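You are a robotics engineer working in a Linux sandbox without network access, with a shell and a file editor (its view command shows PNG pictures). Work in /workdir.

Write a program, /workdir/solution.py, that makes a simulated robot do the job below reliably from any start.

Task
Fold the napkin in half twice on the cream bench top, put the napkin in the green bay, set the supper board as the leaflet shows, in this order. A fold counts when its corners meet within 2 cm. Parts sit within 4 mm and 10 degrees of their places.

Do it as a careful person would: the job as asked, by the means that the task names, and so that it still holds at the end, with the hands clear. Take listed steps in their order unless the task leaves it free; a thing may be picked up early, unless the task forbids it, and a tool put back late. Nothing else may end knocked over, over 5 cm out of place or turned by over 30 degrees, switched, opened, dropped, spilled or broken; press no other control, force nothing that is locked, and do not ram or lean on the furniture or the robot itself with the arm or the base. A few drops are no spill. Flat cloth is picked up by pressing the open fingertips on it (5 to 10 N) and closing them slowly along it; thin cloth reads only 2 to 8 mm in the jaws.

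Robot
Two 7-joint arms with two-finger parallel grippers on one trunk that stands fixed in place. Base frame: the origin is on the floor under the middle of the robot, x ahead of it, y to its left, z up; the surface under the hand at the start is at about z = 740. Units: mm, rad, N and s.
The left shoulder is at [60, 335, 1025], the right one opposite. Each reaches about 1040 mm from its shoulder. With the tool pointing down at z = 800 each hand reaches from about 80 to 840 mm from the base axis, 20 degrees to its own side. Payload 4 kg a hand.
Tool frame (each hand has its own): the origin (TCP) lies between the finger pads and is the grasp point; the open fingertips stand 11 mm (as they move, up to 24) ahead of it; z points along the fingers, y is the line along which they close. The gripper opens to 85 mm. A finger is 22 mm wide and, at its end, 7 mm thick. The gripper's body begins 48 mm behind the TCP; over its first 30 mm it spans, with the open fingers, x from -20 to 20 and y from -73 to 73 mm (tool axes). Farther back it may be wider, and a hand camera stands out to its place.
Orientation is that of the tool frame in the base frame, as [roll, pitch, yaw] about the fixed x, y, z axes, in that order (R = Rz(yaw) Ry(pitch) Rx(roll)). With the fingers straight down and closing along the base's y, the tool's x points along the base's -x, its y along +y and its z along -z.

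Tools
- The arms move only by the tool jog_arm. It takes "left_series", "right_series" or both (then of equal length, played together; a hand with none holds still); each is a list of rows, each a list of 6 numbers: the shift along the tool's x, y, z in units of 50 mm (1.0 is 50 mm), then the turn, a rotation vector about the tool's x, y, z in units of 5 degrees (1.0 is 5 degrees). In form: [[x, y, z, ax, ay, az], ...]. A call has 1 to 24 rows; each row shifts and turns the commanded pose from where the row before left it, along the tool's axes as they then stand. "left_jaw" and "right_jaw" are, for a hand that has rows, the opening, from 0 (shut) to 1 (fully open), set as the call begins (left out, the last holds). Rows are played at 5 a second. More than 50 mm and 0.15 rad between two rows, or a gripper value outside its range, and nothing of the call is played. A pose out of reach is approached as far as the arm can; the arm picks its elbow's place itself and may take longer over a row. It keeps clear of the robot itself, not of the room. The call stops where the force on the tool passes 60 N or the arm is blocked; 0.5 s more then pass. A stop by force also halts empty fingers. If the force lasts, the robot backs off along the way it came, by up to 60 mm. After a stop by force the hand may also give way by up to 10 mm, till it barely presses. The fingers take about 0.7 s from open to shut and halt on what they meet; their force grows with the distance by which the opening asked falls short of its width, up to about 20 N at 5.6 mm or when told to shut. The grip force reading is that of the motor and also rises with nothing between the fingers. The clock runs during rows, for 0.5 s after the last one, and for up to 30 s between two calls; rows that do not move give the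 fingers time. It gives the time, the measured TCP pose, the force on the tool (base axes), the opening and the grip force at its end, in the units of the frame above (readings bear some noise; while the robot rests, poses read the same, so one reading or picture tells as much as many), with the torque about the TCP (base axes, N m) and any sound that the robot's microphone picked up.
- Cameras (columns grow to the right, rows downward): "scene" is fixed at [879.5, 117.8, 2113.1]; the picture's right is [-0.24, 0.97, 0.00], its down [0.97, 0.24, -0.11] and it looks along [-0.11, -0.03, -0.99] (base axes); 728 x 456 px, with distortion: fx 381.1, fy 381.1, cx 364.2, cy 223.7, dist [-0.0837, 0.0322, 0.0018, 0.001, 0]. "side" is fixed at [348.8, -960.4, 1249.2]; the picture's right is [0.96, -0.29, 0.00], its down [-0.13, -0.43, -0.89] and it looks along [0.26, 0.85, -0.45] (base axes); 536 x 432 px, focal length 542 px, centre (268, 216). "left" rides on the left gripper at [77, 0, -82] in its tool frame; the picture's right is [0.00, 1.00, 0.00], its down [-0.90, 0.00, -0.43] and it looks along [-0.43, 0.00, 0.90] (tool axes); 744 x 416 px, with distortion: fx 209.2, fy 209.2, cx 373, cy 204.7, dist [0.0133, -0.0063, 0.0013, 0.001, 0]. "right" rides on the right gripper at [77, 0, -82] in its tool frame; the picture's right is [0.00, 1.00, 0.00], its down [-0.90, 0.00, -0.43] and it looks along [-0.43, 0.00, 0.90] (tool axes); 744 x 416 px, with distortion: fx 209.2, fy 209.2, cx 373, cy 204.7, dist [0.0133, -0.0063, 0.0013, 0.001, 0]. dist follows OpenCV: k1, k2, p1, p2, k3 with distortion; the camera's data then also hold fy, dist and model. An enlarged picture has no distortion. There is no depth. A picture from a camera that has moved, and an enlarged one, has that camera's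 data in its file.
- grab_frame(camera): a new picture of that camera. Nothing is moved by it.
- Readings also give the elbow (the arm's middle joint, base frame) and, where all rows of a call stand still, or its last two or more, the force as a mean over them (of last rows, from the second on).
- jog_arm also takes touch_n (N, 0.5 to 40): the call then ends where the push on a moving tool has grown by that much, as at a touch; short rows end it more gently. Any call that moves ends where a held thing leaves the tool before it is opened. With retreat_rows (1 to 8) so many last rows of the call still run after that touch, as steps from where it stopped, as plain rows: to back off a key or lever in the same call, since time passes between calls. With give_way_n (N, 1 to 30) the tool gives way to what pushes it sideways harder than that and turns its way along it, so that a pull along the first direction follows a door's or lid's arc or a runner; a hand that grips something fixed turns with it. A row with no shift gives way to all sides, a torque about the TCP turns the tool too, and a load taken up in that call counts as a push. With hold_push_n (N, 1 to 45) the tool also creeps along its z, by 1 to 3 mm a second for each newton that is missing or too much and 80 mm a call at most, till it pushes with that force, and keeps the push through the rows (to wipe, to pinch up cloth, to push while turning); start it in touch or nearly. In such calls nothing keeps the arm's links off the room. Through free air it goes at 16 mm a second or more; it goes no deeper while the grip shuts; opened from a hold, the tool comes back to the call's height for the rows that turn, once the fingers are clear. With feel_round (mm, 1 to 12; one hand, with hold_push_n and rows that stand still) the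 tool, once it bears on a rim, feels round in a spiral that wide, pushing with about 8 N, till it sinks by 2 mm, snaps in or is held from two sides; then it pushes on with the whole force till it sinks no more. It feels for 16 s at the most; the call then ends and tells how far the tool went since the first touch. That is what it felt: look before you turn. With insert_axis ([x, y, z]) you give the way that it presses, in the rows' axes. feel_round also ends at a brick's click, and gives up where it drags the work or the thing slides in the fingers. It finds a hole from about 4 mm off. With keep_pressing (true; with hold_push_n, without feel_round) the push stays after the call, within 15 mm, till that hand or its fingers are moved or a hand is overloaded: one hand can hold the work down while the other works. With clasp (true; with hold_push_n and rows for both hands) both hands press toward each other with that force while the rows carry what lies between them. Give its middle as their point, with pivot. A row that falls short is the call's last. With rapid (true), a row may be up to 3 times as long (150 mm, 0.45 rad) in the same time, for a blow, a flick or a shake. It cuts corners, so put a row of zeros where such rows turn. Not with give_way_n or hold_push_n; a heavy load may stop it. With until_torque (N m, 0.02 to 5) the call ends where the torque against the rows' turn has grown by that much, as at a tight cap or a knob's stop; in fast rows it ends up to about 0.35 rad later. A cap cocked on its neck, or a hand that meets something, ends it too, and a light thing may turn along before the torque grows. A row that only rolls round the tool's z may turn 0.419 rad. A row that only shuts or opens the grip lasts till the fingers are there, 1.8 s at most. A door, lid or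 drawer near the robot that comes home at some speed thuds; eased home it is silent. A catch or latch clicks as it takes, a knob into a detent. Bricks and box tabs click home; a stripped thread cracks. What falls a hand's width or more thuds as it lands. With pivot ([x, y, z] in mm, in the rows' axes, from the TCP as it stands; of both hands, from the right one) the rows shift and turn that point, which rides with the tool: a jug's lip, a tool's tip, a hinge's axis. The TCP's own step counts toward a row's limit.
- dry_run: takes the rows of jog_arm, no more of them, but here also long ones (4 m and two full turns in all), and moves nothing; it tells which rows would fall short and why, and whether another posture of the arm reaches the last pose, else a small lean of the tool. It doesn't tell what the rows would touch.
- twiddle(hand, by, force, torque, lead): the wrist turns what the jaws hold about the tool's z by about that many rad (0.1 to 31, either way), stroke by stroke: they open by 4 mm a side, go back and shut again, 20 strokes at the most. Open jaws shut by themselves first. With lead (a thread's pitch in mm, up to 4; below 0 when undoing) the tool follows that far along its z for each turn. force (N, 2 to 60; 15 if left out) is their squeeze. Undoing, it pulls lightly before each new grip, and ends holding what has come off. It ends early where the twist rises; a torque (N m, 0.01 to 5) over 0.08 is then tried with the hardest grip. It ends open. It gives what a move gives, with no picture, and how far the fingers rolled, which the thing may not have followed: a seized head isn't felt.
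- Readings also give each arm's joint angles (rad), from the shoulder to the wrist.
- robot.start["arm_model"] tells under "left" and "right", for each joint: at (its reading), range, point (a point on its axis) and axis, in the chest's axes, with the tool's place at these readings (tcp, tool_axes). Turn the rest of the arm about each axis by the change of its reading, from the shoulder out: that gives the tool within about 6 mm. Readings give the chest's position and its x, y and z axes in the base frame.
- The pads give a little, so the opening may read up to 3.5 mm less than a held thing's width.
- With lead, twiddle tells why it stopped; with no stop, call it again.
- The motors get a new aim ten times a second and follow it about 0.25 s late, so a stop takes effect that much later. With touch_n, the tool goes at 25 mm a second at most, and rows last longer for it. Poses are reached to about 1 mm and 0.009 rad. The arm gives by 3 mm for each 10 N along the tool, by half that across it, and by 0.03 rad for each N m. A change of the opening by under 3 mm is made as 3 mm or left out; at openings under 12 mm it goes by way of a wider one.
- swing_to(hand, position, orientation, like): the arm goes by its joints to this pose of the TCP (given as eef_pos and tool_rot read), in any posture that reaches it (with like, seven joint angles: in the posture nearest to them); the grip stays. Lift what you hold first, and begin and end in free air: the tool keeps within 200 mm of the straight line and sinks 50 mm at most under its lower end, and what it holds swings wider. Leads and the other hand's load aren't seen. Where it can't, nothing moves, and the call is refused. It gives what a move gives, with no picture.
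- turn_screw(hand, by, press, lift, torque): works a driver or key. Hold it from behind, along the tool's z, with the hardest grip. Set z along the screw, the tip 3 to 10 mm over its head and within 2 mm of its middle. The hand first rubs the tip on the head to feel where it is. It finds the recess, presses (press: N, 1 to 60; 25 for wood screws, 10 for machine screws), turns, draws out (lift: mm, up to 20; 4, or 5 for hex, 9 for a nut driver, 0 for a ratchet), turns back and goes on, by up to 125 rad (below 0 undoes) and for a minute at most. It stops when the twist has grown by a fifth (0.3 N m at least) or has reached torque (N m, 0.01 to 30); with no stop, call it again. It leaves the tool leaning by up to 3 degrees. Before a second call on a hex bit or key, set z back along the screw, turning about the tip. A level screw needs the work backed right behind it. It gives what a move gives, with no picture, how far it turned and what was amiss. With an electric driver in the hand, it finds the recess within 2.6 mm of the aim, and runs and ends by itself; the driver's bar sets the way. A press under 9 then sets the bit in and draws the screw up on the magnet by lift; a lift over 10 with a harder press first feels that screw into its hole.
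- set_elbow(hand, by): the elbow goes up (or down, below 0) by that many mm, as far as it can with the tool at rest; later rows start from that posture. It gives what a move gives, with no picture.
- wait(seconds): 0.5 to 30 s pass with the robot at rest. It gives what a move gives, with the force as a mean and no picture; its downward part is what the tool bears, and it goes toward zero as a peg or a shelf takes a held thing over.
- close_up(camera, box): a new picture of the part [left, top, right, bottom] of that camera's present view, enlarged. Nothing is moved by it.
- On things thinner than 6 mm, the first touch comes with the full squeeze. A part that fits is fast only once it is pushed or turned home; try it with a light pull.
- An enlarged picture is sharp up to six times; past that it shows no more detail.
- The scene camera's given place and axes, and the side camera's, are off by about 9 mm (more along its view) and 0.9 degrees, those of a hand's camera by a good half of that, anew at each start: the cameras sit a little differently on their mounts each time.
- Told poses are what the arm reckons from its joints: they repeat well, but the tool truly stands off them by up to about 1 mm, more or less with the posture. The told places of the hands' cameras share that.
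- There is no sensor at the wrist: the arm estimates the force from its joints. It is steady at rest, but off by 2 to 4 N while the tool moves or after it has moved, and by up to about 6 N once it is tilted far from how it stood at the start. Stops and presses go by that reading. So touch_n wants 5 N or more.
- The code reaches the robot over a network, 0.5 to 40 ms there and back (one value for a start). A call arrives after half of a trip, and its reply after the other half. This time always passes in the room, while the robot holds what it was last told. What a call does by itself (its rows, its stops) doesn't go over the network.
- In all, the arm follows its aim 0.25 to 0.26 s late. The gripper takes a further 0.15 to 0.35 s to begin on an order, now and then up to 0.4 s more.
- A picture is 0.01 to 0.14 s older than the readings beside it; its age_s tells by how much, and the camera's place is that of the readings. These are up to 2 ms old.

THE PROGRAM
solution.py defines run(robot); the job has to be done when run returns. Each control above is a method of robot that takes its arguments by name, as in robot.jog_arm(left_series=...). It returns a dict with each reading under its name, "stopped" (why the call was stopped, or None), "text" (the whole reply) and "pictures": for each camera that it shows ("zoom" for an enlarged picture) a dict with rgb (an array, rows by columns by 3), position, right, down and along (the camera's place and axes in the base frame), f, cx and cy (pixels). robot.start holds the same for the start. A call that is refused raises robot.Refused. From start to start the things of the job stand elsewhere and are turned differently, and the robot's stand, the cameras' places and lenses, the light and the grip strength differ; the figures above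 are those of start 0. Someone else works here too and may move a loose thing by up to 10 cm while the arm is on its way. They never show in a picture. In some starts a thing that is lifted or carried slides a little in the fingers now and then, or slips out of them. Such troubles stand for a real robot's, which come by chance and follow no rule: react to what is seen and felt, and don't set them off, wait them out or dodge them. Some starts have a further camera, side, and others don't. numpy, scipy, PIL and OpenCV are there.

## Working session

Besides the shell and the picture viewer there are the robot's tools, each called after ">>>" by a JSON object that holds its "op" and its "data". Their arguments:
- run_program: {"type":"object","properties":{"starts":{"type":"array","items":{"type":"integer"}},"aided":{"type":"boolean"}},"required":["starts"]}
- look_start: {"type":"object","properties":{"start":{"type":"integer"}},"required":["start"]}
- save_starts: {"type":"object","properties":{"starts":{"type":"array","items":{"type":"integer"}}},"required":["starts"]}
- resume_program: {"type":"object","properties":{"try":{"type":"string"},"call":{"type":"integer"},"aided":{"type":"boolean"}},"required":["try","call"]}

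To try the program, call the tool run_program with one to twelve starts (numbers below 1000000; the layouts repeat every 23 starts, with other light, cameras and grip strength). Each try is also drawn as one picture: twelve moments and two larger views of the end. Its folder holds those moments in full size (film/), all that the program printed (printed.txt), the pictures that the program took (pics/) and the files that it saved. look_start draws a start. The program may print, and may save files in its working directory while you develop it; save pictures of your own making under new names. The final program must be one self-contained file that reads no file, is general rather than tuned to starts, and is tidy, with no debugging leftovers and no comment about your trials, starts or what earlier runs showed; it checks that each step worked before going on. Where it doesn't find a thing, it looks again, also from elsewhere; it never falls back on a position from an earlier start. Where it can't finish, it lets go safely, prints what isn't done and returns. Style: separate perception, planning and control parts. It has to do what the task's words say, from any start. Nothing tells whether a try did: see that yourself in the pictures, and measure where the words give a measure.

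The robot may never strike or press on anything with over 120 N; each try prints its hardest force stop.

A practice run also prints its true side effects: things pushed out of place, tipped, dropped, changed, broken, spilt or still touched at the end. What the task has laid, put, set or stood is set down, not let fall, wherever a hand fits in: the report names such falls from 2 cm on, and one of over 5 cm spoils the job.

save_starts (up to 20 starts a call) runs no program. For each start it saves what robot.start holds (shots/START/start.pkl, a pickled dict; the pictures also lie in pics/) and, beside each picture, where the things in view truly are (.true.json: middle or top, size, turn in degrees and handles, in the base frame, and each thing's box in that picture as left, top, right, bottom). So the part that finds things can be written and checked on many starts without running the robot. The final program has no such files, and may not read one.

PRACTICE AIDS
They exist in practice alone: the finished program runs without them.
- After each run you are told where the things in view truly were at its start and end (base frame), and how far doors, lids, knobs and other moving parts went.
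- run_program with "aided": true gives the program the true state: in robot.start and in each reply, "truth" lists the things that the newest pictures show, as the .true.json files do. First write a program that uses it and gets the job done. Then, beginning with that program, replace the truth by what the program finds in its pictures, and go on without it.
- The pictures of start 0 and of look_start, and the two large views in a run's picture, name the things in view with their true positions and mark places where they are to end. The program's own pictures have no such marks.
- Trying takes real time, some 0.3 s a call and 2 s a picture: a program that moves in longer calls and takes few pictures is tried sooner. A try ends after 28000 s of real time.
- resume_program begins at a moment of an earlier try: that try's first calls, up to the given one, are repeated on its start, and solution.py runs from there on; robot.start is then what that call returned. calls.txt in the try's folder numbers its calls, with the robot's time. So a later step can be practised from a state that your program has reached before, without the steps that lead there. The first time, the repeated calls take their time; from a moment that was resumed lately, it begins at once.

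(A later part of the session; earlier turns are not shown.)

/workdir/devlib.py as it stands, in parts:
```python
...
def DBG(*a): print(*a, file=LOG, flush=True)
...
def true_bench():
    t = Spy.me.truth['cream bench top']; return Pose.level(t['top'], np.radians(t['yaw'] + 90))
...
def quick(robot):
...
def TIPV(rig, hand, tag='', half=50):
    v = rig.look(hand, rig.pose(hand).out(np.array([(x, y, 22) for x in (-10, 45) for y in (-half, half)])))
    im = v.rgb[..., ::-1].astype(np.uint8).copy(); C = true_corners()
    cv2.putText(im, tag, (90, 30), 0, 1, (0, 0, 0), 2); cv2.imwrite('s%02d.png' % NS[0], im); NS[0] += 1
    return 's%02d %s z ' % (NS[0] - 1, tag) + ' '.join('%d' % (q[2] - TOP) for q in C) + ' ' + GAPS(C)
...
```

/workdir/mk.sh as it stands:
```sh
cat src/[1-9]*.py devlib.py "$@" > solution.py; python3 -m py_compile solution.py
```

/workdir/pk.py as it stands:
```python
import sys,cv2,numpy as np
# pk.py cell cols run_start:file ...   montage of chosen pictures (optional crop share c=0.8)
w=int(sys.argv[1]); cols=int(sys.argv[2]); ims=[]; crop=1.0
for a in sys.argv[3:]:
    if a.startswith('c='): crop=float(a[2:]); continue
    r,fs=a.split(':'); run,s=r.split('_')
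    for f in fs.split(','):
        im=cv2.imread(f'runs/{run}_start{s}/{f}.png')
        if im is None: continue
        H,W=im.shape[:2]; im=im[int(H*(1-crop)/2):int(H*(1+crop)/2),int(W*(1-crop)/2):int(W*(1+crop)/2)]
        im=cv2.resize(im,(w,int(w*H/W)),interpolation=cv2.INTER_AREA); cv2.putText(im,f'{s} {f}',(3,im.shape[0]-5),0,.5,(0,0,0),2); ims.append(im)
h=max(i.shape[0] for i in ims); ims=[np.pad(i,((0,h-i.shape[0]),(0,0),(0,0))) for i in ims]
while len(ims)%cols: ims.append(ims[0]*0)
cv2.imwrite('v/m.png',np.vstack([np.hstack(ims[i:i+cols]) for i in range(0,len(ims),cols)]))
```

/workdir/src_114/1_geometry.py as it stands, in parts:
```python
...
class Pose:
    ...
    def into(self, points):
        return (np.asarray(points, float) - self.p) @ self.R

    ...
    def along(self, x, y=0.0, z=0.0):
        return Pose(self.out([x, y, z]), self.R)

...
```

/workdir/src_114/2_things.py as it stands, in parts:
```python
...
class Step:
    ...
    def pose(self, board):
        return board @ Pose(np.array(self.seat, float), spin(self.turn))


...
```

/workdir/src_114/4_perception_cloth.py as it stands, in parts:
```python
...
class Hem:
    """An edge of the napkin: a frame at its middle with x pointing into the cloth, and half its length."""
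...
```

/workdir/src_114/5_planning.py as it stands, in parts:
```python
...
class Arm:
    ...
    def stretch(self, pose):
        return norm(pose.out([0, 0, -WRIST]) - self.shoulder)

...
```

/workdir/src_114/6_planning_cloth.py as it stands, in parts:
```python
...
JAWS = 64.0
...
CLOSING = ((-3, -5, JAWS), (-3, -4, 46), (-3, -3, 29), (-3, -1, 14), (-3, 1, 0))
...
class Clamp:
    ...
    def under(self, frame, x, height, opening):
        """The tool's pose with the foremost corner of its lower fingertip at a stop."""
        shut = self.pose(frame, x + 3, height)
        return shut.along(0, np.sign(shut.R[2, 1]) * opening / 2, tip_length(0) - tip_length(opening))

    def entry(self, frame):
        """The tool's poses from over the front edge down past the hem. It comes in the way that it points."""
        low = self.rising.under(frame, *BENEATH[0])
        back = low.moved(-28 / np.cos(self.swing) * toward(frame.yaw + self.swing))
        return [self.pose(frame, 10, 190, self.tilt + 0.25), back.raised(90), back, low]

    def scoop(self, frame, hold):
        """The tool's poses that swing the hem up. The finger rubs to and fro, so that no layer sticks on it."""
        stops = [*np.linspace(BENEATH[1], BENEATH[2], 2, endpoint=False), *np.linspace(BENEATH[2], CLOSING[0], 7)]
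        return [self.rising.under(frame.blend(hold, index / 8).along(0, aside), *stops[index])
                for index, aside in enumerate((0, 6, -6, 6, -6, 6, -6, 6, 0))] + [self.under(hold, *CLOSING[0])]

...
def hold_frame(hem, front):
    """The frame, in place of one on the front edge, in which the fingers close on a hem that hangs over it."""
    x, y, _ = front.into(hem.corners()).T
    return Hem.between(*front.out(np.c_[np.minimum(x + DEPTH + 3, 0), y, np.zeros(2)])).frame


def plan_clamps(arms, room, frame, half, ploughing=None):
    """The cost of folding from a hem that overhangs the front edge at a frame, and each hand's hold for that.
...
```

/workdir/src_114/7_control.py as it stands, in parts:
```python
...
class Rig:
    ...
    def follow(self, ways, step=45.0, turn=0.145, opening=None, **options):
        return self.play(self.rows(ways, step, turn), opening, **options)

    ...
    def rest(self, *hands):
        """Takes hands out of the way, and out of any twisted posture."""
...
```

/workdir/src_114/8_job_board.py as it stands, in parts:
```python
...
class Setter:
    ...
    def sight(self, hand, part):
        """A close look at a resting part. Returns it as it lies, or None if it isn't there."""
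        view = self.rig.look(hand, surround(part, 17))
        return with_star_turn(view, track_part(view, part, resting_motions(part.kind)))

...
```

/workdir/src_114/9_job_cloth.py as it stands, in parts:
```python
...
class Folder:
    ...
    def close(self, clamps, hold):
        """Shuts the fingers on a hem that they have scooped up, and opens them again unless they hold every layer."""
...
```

```bash
cd /workdir && cat e105.py; sed -n 50,140p devlib.py | cut -c1-220; cat ed.py; sed -n 85,112p runs/114_start297/calls.txt | tr '\n' ';'; sed -n 120,244p src/4_perception_cloth.py
```

```text
def run(robot):
    rig, f = quick(robot)
    f.side = SIDES[HANDS.index(f.hand)]
    E = true_bench().along(-350); C = E.into(true_corners()); near = C[C[:, 0] < 20]
    y = near[:, 1].mean() - f.side * 75
    f.front = station = E.along(0, y)
    lower = Hem(station.along(-DOUBLE_LIP), 75)
    for attempt in range(3):
        hem, goal = f.sight(lower), station.along(min(2 * attempt, 4) - DOUBLE_LIP)
        hem = f.overhang(hem, goal)
        if hem is None: break
        lower, made = f.double(hem, 13 + attempt)
        if made: break
    rig.look("scene")
    DBG('FOLD2', made, GAPS(true_corners()), LOCAL(f.front))
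    print('\n'.join(l[:150] for l in open('log.txt').read().split('\n') if l.split() and l.split()[0] in ('hem', 'over', 'face', 'FOLD2', 'lower', 'not', 'STOP', 'refused', 'short')), *[l[-100:] for l in open('log.txt') if 'shut' in l])
    for t in tips:
        cv2.line(im, f(t.p), f(t.p + 20 * toward(t.outward)), (0, 255, 255), 2); cv2.putText(im, '%d' % (100 * t.lattice), f(t.p + 30 * toward(t.outward)), 0, .6, (0, 0, 0), 2)
    if 'napkin' in Spy.me.truth:
        C = true_corners()
        for i, q in enumerate(C): cv2.circle(im, f(q), 3, (0, 255, 0), -1); cv2.putText(im, str(i), f(q), 0, .6, (255, 0, 0), 2)
        s = ' '.join('%d,%d,%d' % tuple(q) for q in bench.into(C)) + ' ' + ' '.join(f'{i}{j}:{norm(C[i] - C[j]):.0f}' for i in range(4) for j in range(i) if norm(C[i] - C[j]) < 80)
    cv2.imwrite('o%02d.png' % SNAP[0], im); SNAP[0] += 1
    fr, hf = c.box()
    return 'o%02d t%d n%d %.2f %s box %.0f %.0f | %s' % (SNAP[0] - 1, Spy.me.time, Spy.me.n, c.share, '' if c.whole else 'CUT', *(2 * hf), s)
def GAPS(C): return ' '.join(f'{i}{j}:{norm(C[i] - C[j]):.0f}' for i in range(4) for j in range(i) if norm(C[i] - C[j]) < 80)
def PEEK(rig, hand, bench):
    if 'napkin' not in Spy.me.truth: return ''
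    v = rig.look(hand); cv2.imwrite('s%02d.png' % NS[0], v.rgb[::2, ::2, ::-1].astype(np.uint8)); NS[0] += 1
    C = true_corners(); return 's%02d z ' % (NS[0] - 1) + ' '.join('%d' % (q[2] - TOP) for q in C) + ' ' + GAPS(C)
NS = [0]
def SIDEV(rig, point, half=130, tag='', cam='side'):
    if cam not in rig.lenses: cam = 'scene'
    v = rig.look(cam, point + np.array([(sx * half, sy * half, sz * half * 0.6) for sx in (-1, 1) for sy in (-1, 1) for sz in (-1, 1)]) * 0.62)
    if 'napkin' not in Spy.me.truth: return ''
    im = v.rgb[..., ::-1].astype(np.uint8).copy(); C = true_corners()
    for i, q in enumerate(v.project(C)): cv2.putText(im, str(i), tuple(int(x) for x in q), 0, .5, (255, 0, 0), 2)
    cv2.putText(im, tag, (60, 18), 0, .6, (0, 0, 0), 2); cv2.imwrite('s%02d.png' % NS[0], im); NS[0] += 1
    return 's%02d %s z ' % (NS[0] - 1, tag) + ' '.join('%d' % (q[2] - TOP) for q in C) + ' ' + GAPS(C)
class FakePlace:
    def __init__(s, rig):
        s.rig = rig; rig.look('scene'); s.bench = true_bench()
        s.board = Pose.level(s.bench.out([-110, -170, 0]), s.bench.yaw - np.pi / 2)
def quick(robot):
    rig = Rig(Spy(robot)); key = round(float(rig.lenses['left'].f), 1), round(float(rig.lenses['scene'].f), 1)
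    if key in CAL:
        place = FakePlace(rig)
        for c in rig.mounts: rig.mounts[c], rig.tints[c] = (np.array(x) for x in CAL[key][c])
    else:
        place = Workplace(rig); DBG('CAL[%r] = %r' % (key, {c: (rig.mounts[c].round(4).tolist(), rig.tints[c].round(3).tolist()) for c in rig.mounts}))
    f = Folder.__new__(Folder); f.place, f.rig = place, rig; f.middle = above(true_corners().mean(0))
    if norm(true_corners() - true_corners().mean(0)) < 400: f.middle = above(Spy.me.truth['napkin']['centre'])
    f.hands = sorted(HANDS, key=lambda hand: -norm(f.middle - rig.arms[hand].shoulder))
    f.arms = [rig.arms[h] for h in f.hands]; f.hand, f.arm = f.hands[1], f.arms[1]; f.last = None; f.pair = [rig.arms[h] for h in HANDS]
    f.room = Room(Surroundings(place.bench, place.board, []))
    return rig, f
CAL = {}
CAL[(209.2, 381.1)] = {'scene': ([0.0, 0.0, 0.0, 0.0, 0.0, 0.0], [-0.046, -0.002]), 'left': ([3.3044, -3.0781, 1.4102, 1.0903, -0.341, 0.9611], [-0.028, 0.013]), 'right': ([3.2907, 4.0438, 1.1519, 1.1622, -1.0307, 0.5878
def TIPV(rig, hand, tag='', half=50):
    v = rig.look(hand, rig.pose(hand).out(np.array([(x, y, 22) for x in (-10, 45) for y in (-half, half)])))
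    im = v.rgb[..., ::-1].astype(np.uint8).copy(); C = true_corners()
    cv2.putText(im, tag, (90, 30), 0, 1, (0, 0, 0), 2); cv2.imwrite('s%02d.png' % NS[0], im); NS[0] += 1
    return 's%02d %s z ' % (NS[0] - 1, tag) + ' '.join('%d' % (q[2] - TOP) for q in C) + ' ' + GAPS(C)
def LOCAL(frame): return str(frame.into(true_corners()).round().astype(int).tolist()).replace(' ', '') if 'napkin' in Spy.me.truth else ''
NG = [0]
def SNAPG(view, c, frame):
    pts = grid(frame, 170, 170, 1.0)[::-1, ::-1]
    im = np.nan_to_num(np.dstack([view.sample(view.rgb[..., k], pts) for k in (2, 1, 0)])).astype(np.uint8).copy()
    for q in frame.into(c.outline)[::4]: cv2.circle(im, (int(170 - q[1]), int(170 - q[0])), 0, (0, 255, 255), -1)
    if 'napkin' in Spy.me.truth:
        for i, q in enumerate(frame.into(true_corners())): cv2.circle(im, (int(170 - q[1]), int(170 - q[0])), 2, (0, 255, 0), -1)
    cv2.imwrite('g%02d.png' % NG[0], im); NG[0] += 1
    return 'g%02d n%d' % (NG[0] - 1, Spy.me.n)

def FRONT(front):
    if 'cream bench top' not in Spy.me.truth: return ''
    E = true_bench().along(-350); return E.into(front.p), round(np.degrees(wrap(front.yaw - E.yaw)), 2)
CAL[(209.2, 476.8)] = {'scene': ([0.0, 0.0, 0.0, 0.0, 0.0, 0.0], [-0.002, 0.016]), 'right': ([-0.6726, 0.2305, -0.6297, 0.7385, -1.7683, 0.8328], [-0.02, 0.007]), 'left': ([-3.3556, 4.8825, -5.8331, -1.0675, -1.7808, 0.9
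CAL[(209.2, 412.9)] = {'scene': ([0.0, 0.0, 0.0, 0.0, 0.0, 0.0], [0.053, 0.048]), 'right': ([-1.5059, -0.8936, 0.179, 0.1342, -0.576, 2.1608], [0.021, 0.031]), 'left': ([-1.5139, -4.363, -2.4228, 0.5184, -0.5311, -0.099]
CAL[(209.2, 374.4)] = {'scene': ([0.0, 0.0, 0.0, 0.0, 0.0, 0.0], [0.004, 0.013]), 'right': ([-1.7, 3.4172, 4.03, 2.4898, 0.0198, 1.5271], [0.001, -0.001]), 'left': ([-2.8428, 6.4628, -0.8825, -1.1534, -2.1566, -0.2044], 
CAL[(209.2, 508.3)] = {'scene': ([0.0, 0.0, 0.0, 0.0, 0.0, 0.0], [-0.013, -0.002]), 'left': ([-7.2849, 3.7107, -10.8705, 0.5328, 1.7019, -1.6771], [-0.049, -0.027]), 'right': ([-3.1689, -2.2899, 16.0267, -0.6201, -1.0257
CAL[(209.2, 449.0)] = {'scene': ([0.0, 0.0, 0.0, 0.0, 0.0, 0.0], [-0.0, -0.004]), 'left': ([2.2762, 5.6132, 3.1033, -1.1396, 0.4733, 0.7139], [-0.027, -0.032]), 'right': ([-1.5865, -4.6596, 6.9226, -1.3188, -0.5227, 1.27
CAL[(209.2, 522.8)] = {'scene': ([0.0, 0.0, 0.0, 0.0, 0.0, 0.0], [0.058, 0.05]), 'left': ([1.5789, -5.5891, 17.3784, -0.5278, -0.9822, 2.2637], [0.032, 0.022]), 'right': ([4.9192, -4.0724, 1.335, -2.07, -0.2097, 1.509], 
def sub(path, old, new, count=1):
    s=open(path).read(); assert old in s, (path, old[:50]); open(path,'w').write(s.replace(old,new,count))
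def cut(path, a, b, new):
    s=open(path).read(); i=s.index(a); j=s.index(b,i) if b else len(s); open(path,'w').write(s[:i]+new+s[j:])
G,T,V,VC,P,PC,C,JB,JC=('src/'+n+'.py' for n in '1_geometry 2_things 3_perception 4_perception_cloth 5_planning 6_planning_cloth 7_control 8_job_board 9_job_cloth'.split())
85 143.3 s jog_arm;86 144.2 s jog_arm;87 149.7 s jog_arm;88 150.4 s jog_arm;89 153.3 s jog_arm;90 154.7 s jog_arm;91 154.7 s close_up;92 161.3 s swing_to;93 166.5 s swing_to;94 170.0 s jog_arm;95 174.1 s jog_arm;96 175.5 s jog_arm;97 176.9 s jog_arm;98 178.3 s jog_arm;99 179.7 s jog_arm;100 181.0 s jog_arm;101 181.9 s jog_arm;102 181.9 s close_up;103 183.1 s jog_arm;104 186.5 s jog_arm;105 191.9 s jog_arm;106 195.2 s jog_arm;107 195.9 s jog_arm;108 195.9 s close_up;109 202.4 s swing_to;110 207.9 s swing_to;111 211.4 s jog_arm;112 215.6 s jog_arm;        """How far the napkin goes back from a point."""
        return float(np.max((point - self.outline) @ toward(outward)))

    def reach(self, frame):
        """How far the outline goes along a frame's x axis; 0 if it doesn't cross that."""
        local = frame.into(self.outline)
        near = local[np.abs(local[:, 1]) < 9, 0]
        return float(np.median(near[near > near.max() - 15])) if near.size else 0.0

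    def white_line(self, frame):
        """The x of the white line that crosses a frame's x axis close by its origin; NaN if none shows."""
        offsets = np.arange(-18, 18.1, 0.5)
        points = frame.out([[(x, y, 0) for x in offsets] for y in range(-18, 19, 2)])
        profile = np.median(self.sample(self.white, points), axis=0)
        weights = np.maximum(profile - 0.6 * profile.max(), 0) * (np.abs(offsets - offsets[profile.argmax()]) < 7)
        return float(weights @ offsets / weights.sum()) if profile.max() - profile.min() > 0.25 else np.nan

    def ledge(self, frame, line=1):
        """How far the outline lies past the top layer's hem that a frame's x axis points to, by a white line."""
        return 6 - self.white_line(frame.along(self.reach(frame) - HEM - (line - 1) * CELL - 6))

    def within_corner(self, frame, side):
        """Frames within the corner near a frame's origin that point to its two edges: back along x, and to that side."""
        inner = frame.along(32, -32 * side)
        for _ in range(2):
            inner = inner.along(32 - self.reach(inner.turned(np.pi)))
            inner = inner.along(0, side * (self.reach(inner.turned(side * np.pi / 2)) - 32))
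        return inner.turned(np.pi), inner.turned(side * np.pi / 2)

    def corner(self, hem, side, front):
        """Where a corner of a hem truly lies, and how far it is out of true.

        Of two layers the mean counts. A hem that droops past the bench's front edge is
        measured by its second white line, and counts as if it stuck straight out.
        """
        back, aside = self.within_corner(hem.frame.along(0, side * hem.half), side)
        outward = back.R[:, 0] + aside.R[:, 0]
        square = back.p + 32 * outward
        near = self.outline[np.argsort(np.linalg.norm(self.outline - square, axis=1))]
        tip = near[np.argmax(near[:15] @ outward)] + 1.5 * outward
        ledges = np.nan_to_num([self.ledge(back), self.ledge(aside)], nan=CELL / 2)
        insets = np.clip(ledges - 3, 0, 16) / 2
        if front.into(near[:70])[:, 0].min() < -4:
            tip, ledges[0] = square, 0.0
            insets[0] = np.nan_to_num(-11 - self.white_line(back.along(32 + 11 - HEM - CELL)))
        flaw = max(np.abs(ledges).max(), norm(flat(tip - square)))
        return above(tip - insets[0] * back.R[:, 0] - insets[1] * aside.R[:, 0]), float(flaw)

    def hem(self, expected, front):
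        """The hem that lies about where one is expected."""
        for _ in range(2):
            points, flaws = zip(*(self.corner(expected, side, front) for side in SIDES))
            expected = Hem.between(*points, flaws)
        return expected

    def gap(self, frame, side, folds):
        """How far apart the napkin's own corners lie, after so many folds, at the corner near a frame's origin.

        Where a fold lies behind a hem, a lower layer that doesn't show lacks what the top one has too much.
        """
        misses = []
        for index, edge in enumerate(self.within_corner(frame, side)):
            excess = self.reach(edge) + self.reach(edge.turned(np.pi)) - HALF_FOLDED
            misses.append(max(abs(np.nan_to_num(self.ledge(edge), nan=SIDE)), 1.4 * excess * (index < folds)))
        return float(np.hypot(*misses))

    def box(self):
        """The rectangle that fits the outline: its frame, with x along the shorter side, and half sizes."""
        middle, sides, degrees = cv2.minAreaRect(self.outline[:, :2].astype(np.float32))

        def misses(values):
            local = np.abs(Pose.level(values[:2], values[2] / LEVER).into(self.outline)[:, :2])
            return (local - values[3:]).max(1)

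        start = [*middle, np.radians(degrees) * LEVER, *np.divide(sides, 2)]
        x, y, turn, *half = least_squares(misses, start, loss="cauchy", f_scale=3.0).x
        frame = Pose.level((x, y), turn / LEVER + np.pi / 2 * (half[0] > half[1]))
        return frame, np.sort(half)

    def askew(self, *sides):
        """By how much its outline differs from a rectangle with these sides, the shorter first."""
        frame, half = self.box()
        misses = (np.abs(frame.into(self.outline)[:, :2]) - half).max(1)
        return float(max(np.abs(2 * half - sides).max(), np.percentile(np.abs(misses), 90)))

    def line_strength(self, corner, edge, across):
        """How plainly a white line runs along an edge, a cell away from it."""
        along = np.linspace(6, 62, 20)
        offsets = np.array([(near, near + slant) for near in np.arange(31, 45, 1.5) for slant in np.arange(-9, 10, 3)])
        away = offsets[:, :1] + (offsets[:, 1:] - offsets[:, :1]) * along / 62
        points = corner + along[:, None] * edge + away[..., None] * across
        line = self.sample(self.white, points) - self.sample(self.white, points - 9 * across)
        return float(np.percentile(line, 30, axis=1).max())

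    def tips(self):
        """The outline's sharp points, the likeliest true corner first."""
        line = self.outline
        ahead, behind = (np.roll(line, -24 * sign, 0) - np.roll(line, -4 * sign, 0) for sign in (1, -1))
        angles = np.arctan2(np.cross(ahead, behind)[:, 2], (ahead * behind).sum(1)) % (2 * np.pi)
        bulge = np.cross(np.roll(line, -9, 0) - line, np.roll(line, 9, 0) - line)[:, 2] / -np.linalg.norm(
            np.roll(line, -9, 0) - np.roll(line, 9, 0), axis=1)
        tips = []
        for index in np.argsort(bulge):
            if bulge[index] > -4.5:
                break
            if angles[index] < 2.4 and all(norm(line[index] - tip.p) > 35 for tip in tips):
                first, second = unit(ahead[index]), unit(behind[index])
                outward = bearing(first) + angles[index] / 2 + np.pi
                point = line[index] + 3 * toward(outward)
                lattice = min(self.line_strength(point, first, second), self.line_strength(point, second, first))
                tips.append(Tip(point, wrap(outward), angles[index], lattice))
        return sorted(tips, key=lambda tip: -tip.lattice)

    def hems(self):
        """The edges that may be whole hems of the napkin. A corner that doesn't show plainly counts as flawed."""
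        found = []
        for left, right in permutations(self.tips(), 2):
            hem = Hem.between(left.p, right.p, tuple(0.0 if tip.plain else 12.0 if tip.true else 30.0 for tip in (left, right)))
            askew = [wrap(tip.outward - hem.frame.yaw - side * 0.75 * np.pi) for tip, side in zip((left, right), SIDES)]
            if (0.8 < 2 * hem.half / SIDE < 1.07 and np.abs(askew).max() < 0.6 and sum(hem.flaws) < 50
                    and hem.frame.into(self.outline)[:, 0].min() > -40):
                found.append(hem)
        return found
```

```bash
cd /workdir && grep -m1 "^CAL" runs/114_start297/log.txt >> devlib.py && grep -m1 "^CAL" runs/114_start277/log.txt >> devlib.py
cat > e115.py <<'E'

def run(robot):
    rig, f = quick(robot)
    f.hand = 'left'; f.hands = ['right', 'left']; f.arm = rig.arms['left']; f.side = 1
    E = true_bench().along(-350)
    f.front = E.along(0, 214)
    hem = f.sight(Hem(f.front.along(-23, 112), 150))
    frame = f.front.along(0, f.front.into(hem.frame.p)[1])
    base = plan_clamps(rig.arms, f.room, frame, hem.half)[1][0]
    hold = hold_frame(hem, f.front)
    DBG('hold', f.front.into(hold.p), base.y)
    rig.rest('right')
    for dy, swing, tilt in ((0, base.swing, base.tilt), (-42, base.swing, base.tilt), (-20, base.swing, base.tilt), (14, base.swing, base.tilt), (0, -0.6, 0.4), (0, -0.8, 0.25)):
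        c = replace(base, y=base.y + dy, swing=swing, tilt=tilt)
        rig.swing('left', c.entry(frame)[0])
        rig.follow({'left': c.entry(frame)}, step=20, opening=JAWS)
        DBG('try', dy, swing, tilt, round(rig.arms['left'].stretch(rig.pose('left'))), TIPV(rig, 'left', 'low'))
        rig.follow({'left': c.scoop(frame, hold)}, step=6.5)
        DBG(TIPV(rig, 'left', 'up'))
        ok = f.close([c], hold)
        if ok: rig.follow({'left': [c.under(hold, *CLOSING[2])]}, step=5, opening=CLOSING[2][2])
        rig.follow({'left': c.entry(frame)[-2::-1]}, step=20)
        DBG('RESULT', dy, swing, tilt, ok)
    print('\n'.join(l[:150] for l in open('log.txt').read().split('\n') if l.split() and l.split()[0] in ('hem', 'hold', 'RESULT', 'try', 'STOP', 'refused', 'NOTE')))
E
sh mk.sh e115.py
```

```text
(no output)
```

>>> {"op": "resume_program", "data": {"try": "114_start297", "call": 91, "aided": true}}

```text
start 297: the program ran to its end; ended at 286 s after 92 calls; force stops 0; side effects: none; picture: runs/115_start297/film.png
truly, at the start (base frame, mm): napkin middle [695.0, 137.0, 754.0], its own corners [[722.0, 166.0, 741.0], [775.0, 111.0, 745.0], [711.0, 36.0, 741.0], [606.0, 233.0, 741.0]], 34% lying open; cream bench top top [840.0, -70.0, 740.0], turned -90.0 degrees; green bay top [730.0, -140.0, 752.0], turned -90.0 degrees; milk bottle middle [652.0, -563.0, 786.0], turned 104.0 degrees; candle holder middle [547.0, -152.0, 757.0], turned -178.0 degrees; clementine middle [540.0, -244.0, 760.0], turned 166.0 degrees; mince pie middle [570.0, -354.0, 751.0], turned 91.0 degrees; mince pie middle [782.0, -590.0, 751.0], turned 79.0 degrees; candle middle [887.0, -391.0, 766.0], turned 113.0 degrees; candle ring middle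 [546.0, -76.0, 744.0], turned 44.0 degrees; carrot middle [679.0, -498.0, 749.0], turned -3.0 degrees; candle rest middle [555.0, -490.0, 748.0], turned -90.0 degrees
truly, at the end (base frame, mm): napkin middle [613.0, 256.0, 744.0], its own corners [[709.0, 252.0, 740.0], [774.0, 136.0, 741.0], [482.0, 107.0, 719.0], [470.0, 418.0, 737.0]], 73% lying open; cream bench top top [840.0, -70.0, 740.0], turned -90.0 degrees; green bay top [730.0, -140.0, 752.0], turned -90.0 degrees; milk bottle middle [652.0, -563.0, 786.0], turned 104.0 degrees; candle holder middle [547.0, -152.0, 757.0], turned -178.0 degrees; clementine middle [540.0, -244.0, 760.0], turned 166.0 degrees; mince pie middle [570.0, -354.0, 751.0], turned 91.0 degrees; mince pie middle [782.0, -590.0, 751.0], turned 79.0 degrees; candle middle [887.0, -391.0, 766.0], turned 113.0 degrees; candle ring middle [546.0, -76.0, 744.0], turned 44.0 degrees; carrot middle [679.0, -498.0, 749.0], turned -3.0 degrees; candle rest middle [555.0, -490.0, 748.0], turned -90.0 degrees
  hem [[-28.0, 259.0], [-23.0, -37.0]] [0. 2.] [[220,106,1],[285,-10,1],[-10,-42,-14],[-15,271,-14]]
hold [ -5.1 111.3   0. ] 125.82975549403501
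try 0 -0.6 0.55 339 s00 low z 1 1 -14 -14 
RESULT 0 -0.6 0.55 False
try -42 -0.6 0.55 313 s03 low z 1 1 -14 -13 
RESULT -42 -0.6 0.55 False
try -20 -0.6 0.55 327 s06 low z 1 1 -17 -9 
RESULT -20 -0.6 0.55 False
try 14 -0.6 0.55 350 s09 low z 1 1 -17 -9 
RESULT 14 -0.6 0.55 True
try 0 -0.6 0.4 344 s12 low z 0 1 -21 -2 
RESULT 0 -0.6 0.4 True
try 0 -0.8 0.25 415 s15 low z 0 1 -21 -2 
RESULT 0 -0.8 0.25 True
```

```bash
cd /workdir && python3 pk.py 520 3 115_297:s00,s01,s02,s03,s04,s05,s06,s07,s08,s09,s10,s11
```

```text
(no output)
```

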